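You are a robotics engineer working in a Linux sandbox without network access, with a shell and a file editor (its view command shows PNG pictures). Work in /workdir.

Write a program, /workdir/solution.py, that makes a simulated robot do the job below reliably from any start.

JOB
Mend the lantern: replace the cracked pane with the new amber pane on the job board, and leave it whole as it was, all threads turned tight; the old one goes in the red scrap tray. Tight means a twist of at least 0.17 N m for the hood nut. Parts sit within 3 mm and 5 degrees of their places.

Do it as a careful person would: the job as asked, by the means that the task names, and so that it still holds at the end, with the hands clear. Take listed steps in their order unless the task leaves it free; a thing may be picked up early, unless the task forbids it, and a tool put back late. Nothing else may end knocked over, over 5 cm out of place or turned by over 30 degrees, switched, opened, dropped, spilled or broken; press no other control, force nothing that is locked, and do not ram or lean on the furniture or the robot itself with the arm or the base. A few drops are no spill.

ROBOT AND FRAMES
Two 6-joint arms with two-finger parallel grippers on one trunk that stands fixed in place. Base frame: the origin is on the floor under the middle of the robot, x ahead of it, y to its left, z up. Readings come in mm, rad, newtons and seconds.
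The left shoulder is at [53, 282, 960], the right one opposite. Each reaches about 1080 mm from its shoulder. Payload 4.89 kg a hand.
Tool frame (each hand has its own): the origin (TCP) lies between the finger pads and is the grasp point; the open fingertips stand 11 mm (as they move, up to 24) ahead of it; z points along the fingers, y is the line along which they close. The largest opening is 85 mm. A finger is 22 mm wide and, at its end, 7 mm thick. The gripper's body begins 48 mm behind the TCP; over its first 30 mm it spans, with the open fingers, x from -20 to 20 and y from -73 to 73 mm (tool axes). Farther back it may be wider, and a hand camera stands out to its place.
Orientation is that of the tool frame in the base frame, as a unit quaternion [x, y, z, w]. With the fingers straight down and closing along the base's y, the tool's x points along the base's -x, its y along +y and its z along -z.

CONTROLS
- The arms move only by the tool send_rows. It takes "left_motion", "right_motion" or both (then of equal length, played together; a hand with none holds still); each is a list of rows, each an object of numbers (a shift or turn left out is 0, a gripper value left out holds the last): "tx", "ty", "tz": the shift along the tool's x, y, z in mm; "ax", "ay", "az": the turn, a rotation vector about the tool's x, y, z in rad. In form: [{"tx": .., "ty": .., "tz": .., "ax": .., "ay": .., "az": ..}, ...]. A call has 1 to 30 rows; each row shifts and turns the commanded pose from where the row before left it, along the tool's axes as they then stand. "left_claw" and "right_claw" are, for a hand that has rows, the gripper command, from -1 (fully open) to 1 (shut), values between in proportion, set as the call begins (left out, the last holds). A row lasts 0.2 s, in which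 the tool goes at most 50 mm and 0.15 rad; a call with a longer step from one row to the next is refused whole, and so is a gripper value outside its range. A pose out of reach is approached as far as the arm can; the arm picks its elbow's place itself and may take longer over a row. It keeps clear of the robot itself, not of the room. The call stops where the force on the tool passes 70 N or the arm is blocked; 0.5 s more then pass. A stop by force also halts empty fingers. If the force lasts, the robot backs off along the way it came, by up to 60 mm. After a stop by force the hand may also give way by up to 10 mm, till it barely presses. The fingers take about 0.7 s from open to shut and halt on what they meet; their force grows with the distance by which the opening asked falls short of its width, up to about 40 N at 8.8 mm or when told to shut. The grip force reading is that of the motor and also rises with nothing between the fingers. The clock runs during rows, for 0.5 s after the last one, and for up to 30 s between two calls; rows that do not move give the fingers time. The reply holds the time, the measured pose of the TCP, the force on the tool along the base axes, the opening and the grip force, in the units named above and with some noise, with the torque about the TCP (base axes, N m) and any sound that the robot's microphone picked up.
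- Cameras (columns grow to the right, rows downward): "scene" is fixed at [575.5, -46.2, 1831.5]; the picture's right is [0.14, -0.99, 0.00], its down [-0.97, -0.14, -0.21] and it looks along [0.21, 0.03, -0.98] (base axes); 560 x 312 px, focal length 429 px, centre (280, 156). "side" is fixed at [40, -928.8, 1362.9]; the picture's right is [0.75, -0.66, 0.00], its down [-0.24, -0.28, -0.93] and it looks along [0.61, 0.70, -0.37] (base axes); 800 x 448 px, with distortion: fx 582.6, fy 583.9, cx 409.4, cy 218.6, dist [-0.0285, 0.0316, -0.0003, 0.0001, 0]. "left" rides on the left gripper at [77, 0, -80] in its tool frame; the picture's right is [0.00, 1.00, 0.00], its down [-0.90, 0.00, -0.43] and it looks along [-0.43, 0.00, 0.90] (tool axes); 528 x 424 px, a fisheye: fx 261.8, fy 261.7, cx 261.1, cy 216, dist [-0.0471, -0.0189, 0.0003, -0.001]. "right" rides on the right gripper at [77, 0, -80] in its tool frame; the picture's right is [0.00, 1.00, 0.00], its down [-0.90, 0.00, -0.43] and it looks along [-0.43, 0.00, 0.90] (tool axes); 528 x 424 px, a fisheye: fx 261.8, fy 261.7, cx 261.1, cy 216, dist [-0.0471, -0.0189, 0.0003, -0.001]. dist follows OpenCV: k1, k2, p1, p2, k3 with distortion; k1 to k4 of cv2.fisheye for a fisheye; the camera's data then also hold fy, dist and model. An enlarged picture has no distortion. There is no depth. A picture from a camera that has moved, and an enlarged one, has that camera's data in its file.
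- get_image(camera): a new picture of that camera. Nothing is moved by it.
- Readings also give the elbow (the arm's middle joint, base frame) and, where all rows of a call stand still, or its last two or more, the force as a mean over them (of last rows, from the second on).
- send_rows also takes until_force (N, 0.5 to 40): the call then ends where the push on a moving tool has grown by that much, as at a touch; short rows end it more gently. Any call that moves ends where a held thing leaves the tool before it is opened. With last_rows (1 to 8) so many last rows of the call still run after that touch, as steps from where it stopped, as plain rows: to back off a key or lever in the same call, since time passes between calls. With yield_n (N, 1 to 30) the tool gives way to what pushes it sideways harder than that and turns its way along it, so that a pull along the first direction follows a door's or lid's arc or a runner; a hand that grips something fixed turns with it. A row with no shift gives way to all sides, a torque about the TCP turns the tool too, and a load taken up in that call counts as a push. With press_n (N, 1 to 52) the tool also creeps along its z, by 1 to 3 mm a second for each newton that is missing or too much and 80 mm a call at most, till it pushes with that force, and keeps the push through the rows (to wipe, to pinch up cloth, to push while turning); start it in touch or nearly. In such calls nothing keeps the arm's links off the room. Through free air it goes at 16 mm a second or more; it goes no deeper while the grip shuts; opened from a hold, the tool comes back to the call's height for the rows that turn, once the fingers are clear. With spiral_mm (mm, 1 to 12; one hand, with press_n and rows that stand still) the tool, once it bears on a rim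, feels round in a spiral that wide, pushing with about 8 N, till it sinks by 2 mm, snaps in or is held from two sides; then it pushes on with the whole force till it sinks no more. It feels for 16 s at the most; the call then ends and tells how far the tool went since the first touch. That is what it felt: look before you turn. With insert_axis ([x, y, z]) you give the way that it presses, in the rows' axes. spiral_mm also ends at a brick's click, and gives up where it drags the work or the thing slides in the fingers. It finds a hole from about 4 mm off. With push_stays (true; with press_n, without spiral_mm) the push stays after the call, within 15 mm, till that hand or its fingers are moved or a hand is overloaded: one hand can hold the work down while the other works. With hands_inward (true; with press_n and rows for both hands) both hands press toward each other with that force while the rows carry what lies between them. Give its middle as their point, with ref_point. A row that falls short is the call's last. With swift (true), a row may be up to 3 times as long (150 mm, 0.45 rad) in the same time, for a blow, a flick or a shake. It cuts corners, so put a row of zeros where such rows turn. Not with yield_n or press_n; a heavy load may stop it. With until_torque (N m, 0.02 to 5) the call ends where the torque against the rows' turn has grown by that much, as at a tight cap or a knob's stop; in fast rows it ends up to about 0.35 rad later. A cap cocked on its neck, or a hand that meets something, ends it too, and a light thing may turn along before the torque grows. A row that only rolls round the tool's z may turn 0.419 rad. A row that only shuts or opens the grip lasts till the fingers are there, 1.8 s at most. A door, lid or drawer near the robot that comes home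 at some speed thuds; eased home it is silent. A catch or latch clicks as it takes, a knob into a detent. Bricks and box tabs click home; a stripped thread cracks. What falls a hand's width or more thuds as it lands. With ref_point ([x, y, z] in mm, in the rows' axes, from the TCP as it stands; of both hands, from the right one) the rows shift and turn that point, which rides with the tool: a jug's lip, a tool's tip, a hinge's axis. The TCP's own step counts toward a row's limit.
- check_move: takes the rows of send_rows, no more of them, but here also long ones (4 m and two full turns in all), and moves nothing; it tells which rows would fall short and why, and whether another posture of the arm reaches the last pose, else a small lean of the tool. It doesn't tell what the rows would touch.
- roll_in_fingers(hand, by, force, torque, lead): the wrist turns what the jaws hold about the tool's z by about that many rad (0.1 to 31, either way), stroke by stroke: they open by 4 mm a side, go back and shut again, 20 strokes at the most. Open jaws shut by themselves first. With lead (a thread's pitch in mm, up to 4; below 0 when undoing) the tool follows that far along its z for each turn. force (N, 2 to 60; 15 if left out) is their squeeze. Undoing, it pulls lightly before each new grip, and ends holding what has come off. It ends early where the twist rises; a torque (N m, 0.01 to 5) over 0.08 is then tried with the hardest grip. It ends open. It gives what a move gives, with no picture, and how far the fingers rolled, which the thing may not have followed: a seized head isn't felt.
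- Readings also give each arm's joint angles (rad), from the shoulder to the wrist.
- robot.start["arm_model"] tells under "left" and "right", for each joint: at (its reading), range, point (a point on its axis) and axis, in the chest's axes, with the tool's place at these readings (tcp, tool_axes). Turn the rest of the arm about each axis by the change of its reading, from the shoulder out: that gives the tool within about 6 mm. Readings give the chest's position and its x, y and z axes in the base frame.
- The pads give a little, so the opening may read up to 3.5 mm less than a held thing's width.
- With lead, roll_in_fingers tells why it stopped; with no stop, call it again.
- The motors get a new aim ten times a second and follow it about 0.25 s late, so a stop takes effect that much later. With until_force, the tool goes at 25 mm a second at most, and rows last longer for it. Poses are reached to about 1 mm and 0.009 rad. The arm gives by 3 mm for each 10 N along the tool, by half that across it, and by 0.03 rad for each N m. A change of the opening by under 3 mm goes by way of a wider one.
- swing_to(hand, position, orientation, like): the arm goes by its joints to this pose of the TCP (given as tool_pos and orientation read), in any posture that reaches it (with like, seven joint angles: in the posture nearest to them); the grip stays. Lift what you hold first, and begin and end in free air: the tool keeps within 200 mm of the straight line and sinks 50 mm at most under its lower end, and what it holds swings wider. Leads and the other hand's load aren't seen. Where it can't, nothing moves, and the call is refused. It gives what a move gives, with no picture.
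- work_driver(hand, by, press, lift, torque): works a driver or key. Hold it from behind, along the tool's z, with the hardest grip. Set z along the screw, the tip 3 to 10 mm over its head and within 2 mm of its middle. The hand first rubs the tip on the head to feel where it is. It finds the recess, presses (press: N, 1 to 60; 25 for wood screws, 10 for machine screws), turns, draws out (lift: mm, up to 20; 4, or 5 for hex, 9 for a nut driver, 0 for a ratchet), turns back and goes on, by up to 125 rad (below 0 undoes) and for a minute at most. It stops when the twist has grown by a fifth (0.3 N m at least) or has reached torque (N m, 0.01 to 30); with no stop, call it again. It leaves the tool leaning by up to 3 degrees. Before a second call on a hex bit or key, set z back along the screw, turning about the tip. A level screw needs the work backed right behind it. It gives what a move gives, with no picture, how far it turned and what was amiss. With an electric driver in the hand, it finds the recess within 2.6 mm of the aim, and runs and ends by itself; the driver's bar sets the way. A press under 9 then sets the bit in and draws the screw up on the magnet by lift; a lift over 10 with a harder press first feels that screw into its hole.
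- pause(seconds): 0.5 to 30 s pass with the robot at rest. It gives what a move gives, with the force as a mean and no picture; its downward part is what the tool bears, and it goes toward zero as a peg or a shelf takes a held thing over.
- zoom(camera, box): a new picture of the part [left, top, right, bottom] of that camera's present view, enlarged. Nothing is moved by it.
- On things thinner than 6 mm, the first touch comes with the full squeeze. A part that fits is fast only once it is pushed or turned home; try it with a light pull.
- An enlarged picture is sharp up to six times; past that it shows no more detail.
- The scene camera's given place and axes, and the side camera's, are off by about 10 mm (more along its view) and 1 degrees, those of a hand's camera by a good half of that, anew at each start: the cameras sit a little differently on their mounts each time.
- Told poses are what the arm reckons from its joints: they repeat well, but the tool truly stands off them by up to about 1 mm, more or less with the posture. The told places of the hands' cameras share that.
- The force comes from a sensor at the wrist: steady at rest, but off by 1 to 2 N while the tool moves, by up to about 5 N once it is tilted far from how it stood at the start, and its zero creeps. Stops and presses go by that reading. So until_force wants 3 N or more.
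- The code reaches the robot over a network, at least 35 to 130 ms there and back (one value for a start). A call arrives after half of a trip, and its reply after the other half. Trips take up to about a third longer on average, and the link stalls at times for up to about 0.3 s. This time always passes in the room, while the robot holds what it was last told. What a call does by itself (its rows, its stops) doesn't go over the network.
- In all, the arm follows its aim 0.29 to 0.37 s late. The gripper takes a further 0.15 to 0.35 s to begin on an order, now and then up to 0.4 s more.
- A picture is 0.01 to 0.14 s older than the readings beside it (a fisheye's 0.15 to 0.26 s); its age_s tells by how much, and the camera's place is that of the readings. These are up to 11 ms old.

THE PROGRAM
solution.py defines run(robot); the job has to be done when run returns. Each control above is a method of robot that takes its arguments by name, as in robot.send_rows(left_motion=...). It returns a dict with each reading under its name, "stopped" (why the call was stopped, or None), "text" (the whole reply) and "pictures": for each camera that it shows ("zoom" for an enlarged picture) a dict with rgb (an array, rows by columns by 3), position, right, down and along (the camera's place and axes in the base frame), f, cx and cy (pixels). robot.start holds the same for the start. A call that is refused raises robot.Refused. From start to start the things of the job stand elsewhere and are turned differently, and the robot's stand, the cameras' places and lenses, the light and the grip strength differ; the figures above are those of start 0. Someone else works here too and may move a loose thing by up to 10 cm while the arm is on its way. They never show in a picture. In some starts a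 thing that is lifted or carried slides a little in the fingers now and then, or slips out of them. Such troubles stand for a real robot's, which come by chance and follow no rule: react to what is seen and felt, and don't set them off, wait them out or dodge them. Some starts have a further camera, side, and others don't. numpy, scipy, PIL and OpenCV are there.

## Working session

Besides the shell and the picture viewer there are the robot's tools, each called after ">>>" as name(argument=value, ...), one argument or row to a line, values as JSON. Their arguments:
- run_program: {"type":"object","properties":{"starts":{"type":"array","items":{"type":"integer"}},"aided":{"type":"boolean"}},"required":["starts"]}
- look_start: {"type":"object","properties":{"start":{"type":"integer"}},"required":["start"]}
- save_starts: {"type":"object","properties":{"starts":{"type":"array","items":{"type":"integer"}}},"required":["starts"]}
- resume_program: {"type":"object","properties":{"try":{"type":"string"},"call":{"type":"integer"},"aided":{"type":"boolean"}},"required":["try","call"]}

Start 0 reads:
t: 0.0
left_tool_pos: [649.3, 257.2, 1099.0]
left_orientation: [0.001, 1.0, 0.0, 0.0]
left_wrist_force: [0.0, 0.0, 0.0]
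left_ft_torque: [0.0, 0.0, 0.0]
left_opening: 85.0
left_gripper_force: 0.0
left_joint angles: [0.049, 0.251, 0.0, 1.398, 1.649, 1.571, 0.047]
left_elbow: [165.0, 408.2, 1371.8]
right_tool_pos: [513.8, -225.1, 1147.1]
right_orientation: [0.001, 1.0, 0.0, 0.0]
right_wrist_force: [0.0, 0.0, 0.0]
right_ft_torque: [0.0, 0.0, 0.0]
right_opening: 85.0
right_gripper_force: 0.0
right_joint angles: [0.131, -0.038, 0.0, 1.599, 1.559, 1.571, 0.133]
right_elbow: [43.1, -414.9, 1385.0]
chest position: [0.1, 0.0, 959.9]
chest axes: [[1.0, -0.0004, 0.0], [0.0004, 1.0, 0.0], [0.0, 0.0, 1.0]]
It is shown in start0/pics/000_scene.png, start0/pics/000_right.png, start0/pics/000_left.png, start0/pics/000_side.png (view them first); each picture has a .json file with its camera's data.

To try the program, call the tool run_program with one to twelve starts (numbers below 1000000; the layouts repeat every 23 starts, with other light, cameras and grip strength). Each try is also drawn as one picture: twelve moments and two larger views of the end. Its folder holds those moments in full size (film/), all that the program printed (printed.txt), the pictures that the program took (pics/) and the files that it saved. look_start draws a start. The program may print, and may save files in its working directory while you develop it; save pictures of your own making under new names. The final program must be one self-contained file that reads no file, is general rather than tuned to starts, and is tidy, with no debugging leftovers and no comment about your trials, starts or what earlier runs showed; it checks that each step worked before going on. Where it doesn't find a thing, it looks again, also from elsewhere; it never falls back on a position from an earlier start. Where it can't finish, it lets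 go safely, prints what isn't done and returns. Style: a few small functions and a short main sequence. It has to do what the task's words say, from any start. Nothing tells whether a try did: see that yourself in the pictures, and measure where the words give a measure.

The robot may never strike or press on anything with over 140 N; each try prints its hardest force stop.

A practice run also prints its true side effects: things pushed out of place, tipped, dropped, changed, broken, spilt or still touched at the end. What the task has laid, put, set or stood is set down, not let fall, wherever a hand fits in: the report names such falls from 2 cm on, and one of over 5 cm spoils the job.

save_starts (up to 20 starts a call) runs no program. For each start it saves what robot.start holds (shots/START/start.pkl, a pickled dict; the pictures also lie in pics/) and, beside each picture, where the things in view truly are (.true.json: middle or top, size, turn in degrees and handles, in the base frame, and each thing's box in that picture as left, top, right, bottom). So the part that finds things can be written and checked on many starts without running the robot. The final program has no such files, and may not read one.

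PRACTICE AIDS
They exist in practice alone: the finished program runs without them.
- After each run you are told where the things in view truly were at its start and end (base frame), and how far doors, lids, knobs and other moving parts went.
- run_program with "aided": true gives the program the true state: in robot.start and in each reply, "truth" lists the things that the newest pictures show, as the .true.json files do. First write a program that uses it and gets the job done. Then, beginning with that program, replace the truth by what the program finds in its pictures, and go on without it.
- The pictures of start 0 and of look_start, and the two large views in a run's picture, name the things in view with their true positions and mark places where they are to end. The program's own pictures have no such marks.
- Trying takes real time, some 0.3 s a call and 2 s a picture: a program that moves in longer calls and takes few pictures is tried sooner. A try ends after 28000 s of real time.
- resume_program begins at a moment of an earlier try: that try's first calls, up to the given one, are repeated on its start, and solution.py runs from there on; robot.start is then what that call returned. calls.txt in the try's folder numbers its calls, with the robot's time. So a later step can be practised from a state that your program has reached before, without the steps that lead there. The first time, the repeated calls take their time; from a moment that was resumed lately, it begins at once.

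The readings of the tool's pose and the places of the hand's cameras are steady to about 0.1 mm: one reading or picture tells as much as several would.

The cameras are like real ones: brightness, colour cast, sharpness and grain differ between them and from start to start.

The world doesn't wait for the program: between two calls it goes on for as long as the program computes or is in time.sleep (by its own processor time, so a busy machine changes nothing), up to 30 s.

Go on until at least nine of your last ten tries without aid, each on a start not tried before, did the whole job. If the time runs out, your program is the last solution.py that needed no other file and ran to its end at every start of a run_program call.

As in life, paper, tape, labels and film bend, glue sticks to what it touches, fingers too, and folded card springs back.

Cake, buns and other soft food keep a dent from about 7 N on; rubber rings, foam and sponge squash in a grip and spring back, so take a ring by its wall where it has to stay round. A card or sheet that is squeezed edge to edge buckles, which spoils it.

```bash
cd /workdir; ls -laR . | head -50; cat start0/pics/*.json; nproc; python3 -c "import cv2,scipy,numpy;print(cv2.__version__,scipy.__version__,numpy.__version__)"
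```

```text
.:
total 16
drwxr-xr-x  4 agent agent 4096 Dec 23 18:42 .
drwxr-xr-x 22 root  root  4096 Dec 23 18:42 ..
drwxr-xr-x  2 agent agent 4096 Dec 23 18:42 pics
drwxr-xr-x  3 agent agent 4096 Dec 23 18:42 start0

./pics:
total 8
drwxr-xr-x 2 agent agent 4096 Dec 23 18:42 .
drwxr-xr-x 4 agent agent 4096 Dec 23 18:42 ..

./start0:
total 12
drwxr-xr-x 3 agent agent 4096 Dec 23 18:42 .
drwxr-xr-x 4 agent agent 4096 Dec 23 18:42 ..
drwxr-xr-x 2 agent agent 4096 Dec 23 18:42 pics

./start0/pics:
total 1396
drwxr-xr-x 2 agent agent   4096 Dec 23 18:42 .
drwxr-xr-x 3 agent agent   4096 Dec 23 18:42 ..
-rw-r--r-- 1 agent agent    270 Jan  1  1970 000_left.json
-rw-r--r-- 1 agent agent 327852 Jan  1  1970 000_left.png
-rw-r--r-- 1 agent agent    271 Jan  1  1970 000_right.json
-rw-r--r-- 1 agent agent 272461 Jan  1  1970 000_right.png
-rw-r--r-- 1 agent agent    195 Jan  1  1970 000_scene.json
-rw-r--r-- 1 agent agent 267885 Jan  1  1970 000_scene.png
-rw-r--r-- 1 agent agent    272 Jan  1  1970 000_side.json
-rw-r--r-- 1 agent agent 524587 Jan  1  1970 000_side.png
{"position": [573.5, 256.6, 1179.1], "right": [0.0009, 1.0, 0.0006], "down": [0.9025, -0.0011, 0.4307], "along": [0.4307, 0.0002, -0.9025], "f": 261.8, "cx": 261.1, "cy": 216.0, "fy": 261.7, "dist": [-0.0471, -0.0189, 0.0003, -0.001], "model": "fisheye", "age_s": 0.184}{"position": [436.5, -224.4, 1227.9], "right": [0.0011, 1.0, 0.0006], "down": [0.9028, -0.0012, 0.4301], "along": [0.4301, 0.0001, -0.9028], "f": 261.8, "cx": 261.1, "cy": 216.0, "fy": 261.7, "dist": [-0.0471, -0.0189, 0.0003, -0.001], "model": "fisheye", "age_s": 0.221}{"position": [575.5, -46.2, 1831.5], "right": [0.1394, -0.9902, 0.0], "down": [-0.968, -0.1363, -0.2108], "along": [0.2088, 0.0294, -0.9775], "f": 428.6, "cx": 280.0, "cy": 156.0, "age_s":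 0.032}{"position": [40.0, -928.8, 1362.9], "right": [0.7513, -0.66, 0.0], "down": [-0.2427, -0.2763, -0.9299], "along": [0.6137, 0.6987, -0.3677], "f": 582.6, "cx": 409.4, "cy": 218.6, "fy": 583.9, "dist": [-0.0285, 0.0316, -0.0003, 0.0001, 0], "model": "radial", "age_s": 0.02}2
4.12.0 1.16.1 2.3.5
```

View /workdir/start0/pics/000_scene.png

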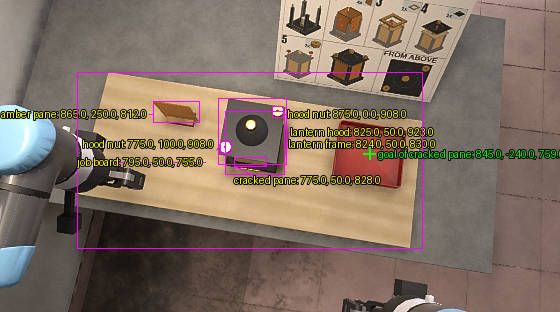

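View /workdir/start0/pics/000_side.png

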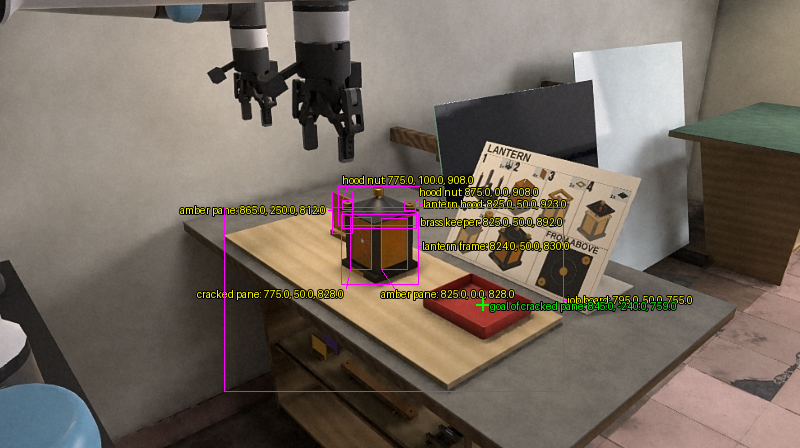

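View /workdir/start0/pics/000_left.png

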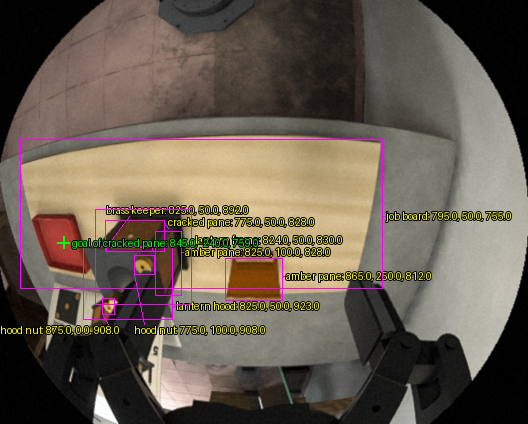

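View /workdir/start0/pics/000_right.png

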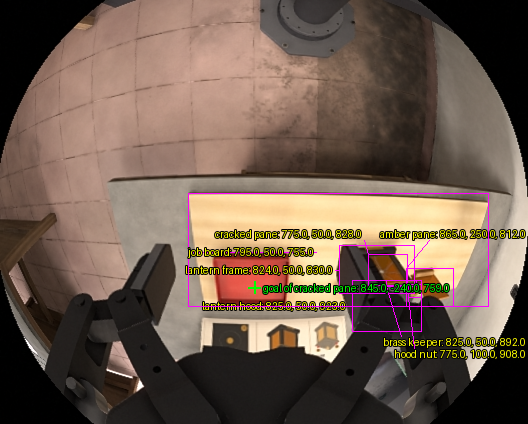

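>>> save_starts(
  starts=[0,1,2,3,4,5,6,7,8,9,10,11,12,13,14,15,16,17,18,19],
)

```text
shots/0: start.pkl, pics/000_scene.true.json, pics/000_right.true.json, pics/000_left.true.json, pics/000_side.true.json
shots/1: start.pkl, pics/000_scene.true.json, pics/000_right.true.json, pics/000_left.true.json, pics/000_side.true.json
shots/2: start.pkl, pics/000_scene.true.json, pics/000_right.true.json, pics/000_left.true.json, pics/000_side.true.json
shots/3: start.pkl, pics/000_scene.true.json, pics/000_right.true.json, pics/000_left.true.json, pics/000_side.true.json
shots/4: start.pkl, pics/000_scene.true.json, pics/000_right.true.json, pics/000_left.true.json, pics/000_side.true.json
shots/5: start.pkl, pics/000_scene.true.json, pics/000_right.true.json, pics/000_left.true.json, pics/000_side.true.json
shots/6: start.pkl, pics/000_scene.true.json, pics/000_right.true.json, pics/000_left.true.json, pics/000_side.true.json
shots/7: start.pkl, pics/000_scene.true.json, pics/000_right.true.json, pics/000_left.true.json, pics/000_side.true.json
shots/8: start.pkl, pics/000_scene.true.json, pics/000_right.true.json, pics/000_left.true.json, pics/000_side.true.json
shots/9: start.pkl, pics/000_scene.true.json, pics/000_right.true.json, pics/000_left.true.json, pics/000_side.true.json
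shots/10: start.pkl, pics/000_scene.true.json, pics/000_right.true.json, pics/000_left.true.json, pics/000_side.true.json
shots/11: start.pkl, pics/000_scene.true.json, pics/000_right.true.json, pics/000_left.true.json, pics/000_side.true.json
shots/12: start.pkl, pics/000_scene.true.json, pics/000_right.true.json, pics/000_left.true.json, pics/000_side.true.json
shots/13: start.pkl, pics/000_scene.true.json, pics/000_right.true.json, pics/000_left.true.json, pics/000_side.true.json
shots/14: start.pkl, pics/000_scene.true.json, pics/000_right.true.json, pics/000_left.true.json, pics/000_side.true.json
shots/15: start.pkl, pics/000_scene.true.json, pics/000_right.true.json, pics/000_left.true.json, pics/000_side.true.json
shots/16: start.pkl, pics/000_scene.true.json, pics/000_right.true.json, pics/000_left.true.json, pics/000_side.true.json
shots/17: start.pkl, pics/000_scene.true.json, pics/000_right.true.json, pics/000_left.true.json, pics/000_side.true.json
shots/18: start.pkl, pics/000_scene.true.json, pics/000_right.true.json, pics/000_left.true.json, pics/000_side.true.json
shots/19: start.pkl, pics/000_scene.true.json, pics/000_right.true.json, pics/000_left.true.json, pics/000_side.true.json
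```

>>> save_starts(
  starts=[20,21,22,23,24,25,26,27,28,29,30,31,32,33,34,35,36,37,38,39],
)

```text
shots/20: start.pkl, pics/000_scene.true.json, pics/000_right.true.json, pics/000_left.true.json, pics/000_side.true.json
shots/21: start.pkl, pics/000_scene.true.json, pics/000_right.true.json, pics/000_left.true.json, pics/000_side.true.json
shots/22: start.pkl, pics/000_scene.true.json, pics/000_right.true.json, pics/000_left.true.json, pics/000_side.true.json
shots/23: start.pkl, pics/000_scene.true.json, pics/000_right.true.json, pics/000_left.true.json, pics/000_side.true.json
shots/24: start.pkl, pics/000_scene.true.json, pics/000_right.true.json, pics/000_left.true.json, pics/000_side.true.json
shots/25: start.pkl, pics/000_scene.true.json, pics/000_right.true.json, pics/000_left.true.json, pics/000_side.true.json
shots/26: start.pkl, pics/000_scene.true.json, pics/000_right.true.json, pics/000_left.true.json, pics/000_side.true.json
shots/27: start.pkl, pics/000_scene.true.json, pics/000_right.true.json, pics/000_left.true.json, pics/000_side.true.json
shots/28: start.pkl, pics/000_scene.true.json, pics/000_right.true.json, pics/000_left.true.json, pics/000_side.true.json
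shots/29: start.pkl, pics/000_scene.true.json, pics/000_right.true.json, pics/000_left.true.json, pics/000_side.true.json
shots/30: start.pkl, pics/000_scene.true.json, pics/000_right.true.json, pics/000_left.true.json, pics/000_side.true.json
shots/31: start.pkl, pics/000_scene.true.json, pics/000_right.true.json, pics/000_left.true.json, pics/000_side.true.json
shots/32: start.pkl, pics/000_scene.true.json, pics/000_right.true.json, pics/000_left.true.json, pics/000_side.true.json
shots/33: start.pkl, pics/000_scene.true.json, pics/000_right.true.json, pics/000_left.true.json, pics/000_side.true.json
shots/34: start.pkl, pics/000_scene.true.json, pics/000_right.true.json, pics/000_left.true.json, pics/000_side.true.json
shots/35: start.pkl, pics/000_scene.true.json, pics/000_right.true.json, pics/000_left.true.json, pics/000_side.true.json
shots/36: start.pkl, pics/000_scene.true.json, pics/000_right.true.json, pics/000_left.true.json, pics/000_side.true.json
shots/37: start.pkl, pics/000_scene.true.json, pics/000_right.true.json, pics/000_left.true.json, pics/000_side.true.json
shots/38: start.pkl, pics/000_scene.true.json, pics/000_right.true.json, pics/000_left.true.json, pics/000_side.true.json
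shots/39: start.pkl, pics/000_scene.true.json, pics/000_right.true.json, pics/000_left.true.json, pics/000_side.true.json
```

```bash
cd /workdir; ls shots/0 shots/0/pics; cat shots/0/pics/000_side.true.json; echo; cat shots/0/pics/000_scene.true.json; python3 -c "
import pickle
s=pickle.load(open('shots/0/start.pkl','rb'))
for k,v in s.items():
    if k=='pictures':
        for c,p in v.items(): print(c,{a:(b if a!='rgb' else b.shape) for a,b in p.items()})
    else: print(k,repr(v))
"
```

```text
shots/0:
pics
start.pkl

shots/0/pics:
000_left.json
000_left.png
000_left.true.json
000_right.json
000_right.png
000_right.true.json
000_scene.json
000_scene.png
000_scene.true.json
000_side.json
000_side.png
000_side.true.json
{"time_s": 0.0, "things": [{"name": "amber pane", "centre": [865.0, 250.0, 812.0], "size": [88.0, 4.0, 115.0], "yaw": -90.0, "tilt": 0, "foot_top_z": [755.0, 870.0], "box": [332, 191, 352, 233]}, {"name": "amber pane", "centre": [825.0, 0.0, 828.0], "size": [88.0, 4.0, 115.0], "yaw": 0.0, "tilt": 0, "foot_top_z": [771.0, 886.0], "box": [381, 218, 407, 269]}, {"name": "amber pane", "centre": [825.0, 100.0, 828.0], "size": [88.0, 4.0, 115.0], "yaw": 0.0, "tilt": 0, "foot_top_z": [771.0, 886.0]}, {"name": "brass keeper", "centre": [825.0, 50.0, 892.0], "size": [120.0, 120.0, 10.0], "yaw": -90.0, "tilt": 0, "foot_top_z": [887.0, 897.0], "box": [342, 211, 416, 228]}, {"name": "lantern hood", "centre": [825.0, 50.0, 923.0], "size": [132.0, 132.0, 53.0], "yaw": -90.0, "tilt": 0, "foot_top_z": [897.0, 950.0], "box": [338, 186, 419, 225]}, {"name": "hood nut", "centre": [775.0, 100.0, 908.0], "size": [25.0, 25.0, 14.0], "yaw": -90.0, "tilt": 0, "foot_top_z": [901.0, 915.0], "box": [342, 200, 353, 209]}, {"name": "hood nut", "centre": [875.0, 0.0, 908.0], "size":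 [25.0, 25.0, 14.0], "yaw": -90.0, "tilt": 0, "foot_top_z": [901.0, 915.0], "box": [404, 201, 415, 210]}, {"name": "cracked pane", "centre": [775.0, 50.0, 828.0], "size": [88.0, 4.0, 115.0], "yaw": -90.0, "tilt": 0, "foot_top_z": [771.0, 886.0], "box": [350, 217, 371, 269]}, {"name": "red scrap tray", "top": [845.0, -240.0, 759.0], "size": [160.0, 140.0], "yaw": -90.0}, {"name": "lantern frame", "centre": [824.0, 50.0, 830.0], "size": [130.0, 132.0, 151.0], "yaw": -90.0, "tilt": 0, "foot_top_z": [755.0, 906.0], "box": [341, 214, 418, 284]}, {"name": "job board", "centre": [795.0, 50.0, 755.0], "size": [840.0, 330.0, 31.0], "yaw": -90.0, "tilt": 0, "foot_top_z": [740.0, 771.0], "box": [224, 207, 563, 391]}]}
{"time_s": 0.0, "things": [{"name": "amber pane", "centre": [865.0, 250.0, 812.0], "size": [88.0, 4.0, 115.0], "yaw": -90.0, "tilt": 0, "foot_top_z": [755.0, 870.0], "box": [153, 101, 199, 122]}, {"name": "amber pane", "centre": [825.0, 0.0, 828.0], "size": [88.0, 4.0, 115.0], "yaw": 0.0, "tilt": 0, "foot_top_z": [771.0, 886.0]}, {"name": "amber pane", "centre": [825.0, 100.0, 828.0], "size": [88.0, 4.0, 115.0], "yaw": 0.0, "tilt": 0, "foot_top_z": [771.0, 886.0]}, {"name": "brass keeper", "centre": [825.0, 50.0, 892.0], "size": [120.0, 120.0, 10.0], "yaw": -90.0, "tilt": 0, "foot_top_z": [887.0, 897.0]}, {"name": "lantern hood", "centre": [825.0, 50.0, 923.0], "size": [132.0, 132.0, 53.0], "yaw": -90.0, "tilt": 0, "foot_top_z": [897.0, 950.0], "box": [218, 98, 286, 164]}, {"name": "hood nut", "centre": [775.0, 100.0, 908.0], "size": [25.0, 25.0, 14.0], "yaw": -90.0, "tilt": 0, "foot_top_z": [901.0, 915.0], "box": [220, 141, 231, 153]}, {"name": "hood nut", "centre": [875.0, 0.0, 908.0], "size": [25.0, 25.0, 14.0], "yaw": -90.0, "tilt": 0, "foot_top_z": [901.0, 915.0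], "box": [272, 106, 283, 117]}, {"name": "cracked pane", "centre": [775.0, 50.0, 828.0], "size": [88.0, 4.0, 115.0], "yaw": -90.0, "tilt": 0, "foot_top_z": [771.0, 886.0], "box": [234, 157, 266, 166]}, {"name": "red scrap tray", "top": [845.0, -240.0, 759.0], "size": [160.0, 140.0], "yaw": -90.0}, {"name": "lantern frame", "centre": [824.0, 50.0, 830.0], "size": [130.0, 132.0, 151.0], "yaw": -90.0, "tilt": 0, "foot_top_z": [755.0, 906.0], "box": [225, 111, 284, 174]}, {"name": "job board", "centre": [795.0, 50.0, 755.0], "size": [840.0, 330.0, 31.0], "yaw": -90.0, "tilt": 0, "foot_top_z": [740.0, 771.0], "box": [77, 72, 422, 248]}]}stopped None
text 't: 0.0\nleft_tool_pos: [649.3, 257.2, 1099.0]\nleft_orientation: [0.001, 1.0, 0.0, 0.0]\nleft_wrist_force: [0.0, 0.0, 0.0]\nleft_ft_torque: [0.0, 0.0, 0.0]\nleft_opening: 85.0\nleft_gripper_force: 0.0\nleft_joint angles: [0.049, 0.251, 0.0, 1.398, 1.649, 1.571, 0.047]\nleft_elbow: [165.0, 408.2, 1371.8]\nright_tool_pos: [513.8, -225.1, 1147.1]\nright_orientation: [0.001, 1.0, 0.0, 0.0]\nright_wrist_force: [0.0, 0.0, 0.0]\nright_ft_torque: [0.0, 0.0, 0.0]\nright_opening: 85.0\nright_gripper_force: 0.0\nright_joint angles: [0.131, -0.038, 0.0, 1.599, 1.559, 1.571, 0.133]\nright_elbow: [43.1, -414.9, 1385.0]\nchest position: [0.1, 0.0, 959.9]\nchest axes: [[1.0, -0.0004, 0.0], [0.0004, 1.0, 0.0], [0.0, 0.0, 1.0]]'
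t 0.0
left_tool_pos [649.3, 257.2, 1099.0]
left_orientation [0.001, 1.0, 0.0, 0.0]
left_wrist_force [0.0, 0.0, 0.0]
left_ft_torque [0.0, 0.0, 0.0]
left_opening 85.0
left_gripper_force 0.0
left_joint angles [0.049, 0.251, 0.0, 1.398, 1.649, 1.571, 0.047]
left_elbow [165.0, 408.2, 1371.8]
right_tool_pos [513.8, -225.1, 1147.1]
right_orientation [0.001, 1.0, 0.0, 0.0]
right_wrist_force [0.0, 0.0, 0.0]
right_ft_torque [0.0, 0.0, 0.0]
right_opening 85.0
right_gripper_force 0.0
right_joint angles [0.131, -0.038, 0.0, 1.599, 1.559, 1.571, 0.133]
right_elbow [43.1, -414.9, 1385.0]
chest position [0.1, 0.0, 959.9]
chest axes [[1.0, -0.0004, 0.0], [0.0004, 1.0, 0.0], [0.0, 0.0, 1.0]]
scene {'position': array([ 575.5,  -46.2, 1831.5]), 'right': array([ 0.1394, -0.9902,  0.    ]), 'down': array([-0.968 , -0.1363, -0.2108]), 'along': array([ 0.2088,  0.0294, -0.9775]), 'f': 428.6, 'cx': 280.0, 'cy': 156.0, 'age_s': 0.032, 'rgb': (312, 560, 3)}
right {'position': array([ 436.5, -224.4, 1227.9]), 'right': array([1.1e-03, 1.0e+00, 6.0e-04]), 'down': array([ 0.9028, -0.0012,  0.4301]), 'along': array([ 4.301e-01,  1.000e-04, -9.028e-01]), 'f': 261.8, 'cx': 261.1, 'cy': 216.0, 'fy': 261.7, 'dist': array([-0.0471, -0.0189,  0.0003, -0.001 ]), 'model': 'fisheye', 'age_s': 0.221, 'rgb': (424, 528, 3)}
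left {'position': array([ 573.5,  256.6, 1179.1]), 'right': array([9.e-04, 1.e+00, 6.e-04]), 'down': array([ 0.9025, -0.0011,  0.4307]), 'along': array([ 4.307e-01,  2.000e-04, -9.025e-01]), 'f': 261.8, 'cx': 261.1, 'cy': 216.0, 'fy': 261.7, 'dist': array([-0.0471, -0.0189,  0.0003, -0.001 ]), 'model': 'fisheye', 'age_s': 0.184, 'rgb': (424, 528, 3)}
side {'position': array([  40. , -928.8, 1362.9]), 'right': array([ 0.7513, -0.66  ,  0.    ]), 'down': array([-0.2427, -0.2763, -0.9299]), 'along': array([ 0.6137,  0.6987, -0.3677]), 'f': 582.6, 'cx': 409.4, 'cy': 218.6, 'fy': 583.9, 'dist': array([-0.0285,  0.0316, -0.0003,  0.0001,  0.    ]), 'model': 'radial', 'age_s': 0.02, 'rgb': (448, 800, 3)}
arm_model {'left': {'at': [0.04835, 0.25098, 0.0, 1.39801, 1.64934, 1.5708, 0.04765], 'range': [[-2.96706, 2.96706], [-1.65806, 1.95477], [0.0, 0.0], [0.03491, 2.86234], [-1.15192, 4.76475], [-2.96706, 2.96706], [-3.05433, 3.05433]], 'point': [[60.0, 420.0, 0.0], [53.3, 282.2, 0.0], [53.3, 282.2, 0.0], [165.1, 407.9, 411.7], [555.4, 389.0, 381.1], [549.3, 262.2, 381.1], [649.2, 257.4, 281.1]], 'axis': [[0.0, 0.0, -1.0], [0.0483, 0.9988, 0.0], [0.0, 0.0, 0.0], [0.0483, 0.9988, 0.0], [-0.0483, -0.9988, 0.0], [0.9988, -0.0483, 0.0004], [-0.0004, 0.0001, 1.0]], 'slides': [False, False, False, False, False, False, False], 'tcp': [649.3, 257.3, 139.1], 'tool_axes': [[-1.0, 0.0006, -0.0004], [0.0006, 1.0, -0.0001], [0.0004, -0.0001, -1.0]]}, 'right': {'at': [0.1309, -0.03892, 0.0, 1.59855, 1.55945, 1.57062, 0.13177], 'range': [[-2.96706, 2.96706], [-1.65806, 1.95477], [0.0, 0.0], [0.03491, 2.86234], [-1.15192, 4.76475], [-2.96706, 2.96706], [-3.05433, 3.05433]], 'point': [[60.0, -420.0, 0.0], [42.0, -283.2, 0.0], [42.0, -283.2, 0.0], [42.7, -415.2, 424.7], [431.3, -364.0, 429.0], [414.7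, -238.1, 429.0], [513.9, -225.1, 329.0]], 'axis': [[0.0, 0.0, 1.0], [-0.1306, 0.9914, 0.0], [0.0, 0.0, 0.0], [-0.1306, 0.9914, 0.0], [0.1306, -0.9914, 0.0], [-0.9914, -0.1306, 0.0002], [-0.0003, 0.0002, -1.0]], 'slides': [False, False, False, False, False, False, False], 'tcp': [513.8, -225.0, 187.0], 'tool_axes': [[-1.0, 0.0009, 0.0003], [0.0009, 1.0, 0.0002], [-0.0003, 0.0002, -1.0]]}}
```

```bash
cd /workdir; cat > summ.py <<'E'
import json,glob,pickle
for s in range(40):
    st=pickle.load(open(f'shots/{s}/start.pkl','rb'))
    T={}
    for f in glob.glob(f'shots/{s}/pics/*.true.json'):
        for t in json.load(open(f))['things']:
            c=tuple(t.get('centre',t.get('top')))
            T[(t['name'],c)]=t
    print('==',s,[k for k in st if k in('scene','side','left','right')],st['left_tool_pos'],st['right_tool_pos'],st['chest position'], st['scene']['position'], st['scene']['rgb'].shape,st['scene']['f'],st['left']['rgb'].shape,st['left']['f'],st['left'].get('model'))
    for (n,c),t in sorted(T.items()):
        print('   ',n,c,t['size'],t['yaw'],t.get('foot_top_z'), {k:v for k,v in t.items() if k not in('name','centre','top','size','yaw','foot_top_z','box','tilt')})
E
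python3 summ.py | head -330
```

```text
Traceback (most recent call last):
  File "/workdir/summ.py", line 9, in <module>
    print('==',s,[k for k in st if k in('scene','side','left','right')],st['left_tool_pos'],st['right_tool_pos'],st['chest position'], st['scene']['position'], st['scene']['rgb'].shape,st['scene']['f'],st['left']['rgb'].shape,st['left']['f'],st['left'].get('model'))
                                                                                                                                       ~~^^^^^^^^^
KeyError: 'scene'
```

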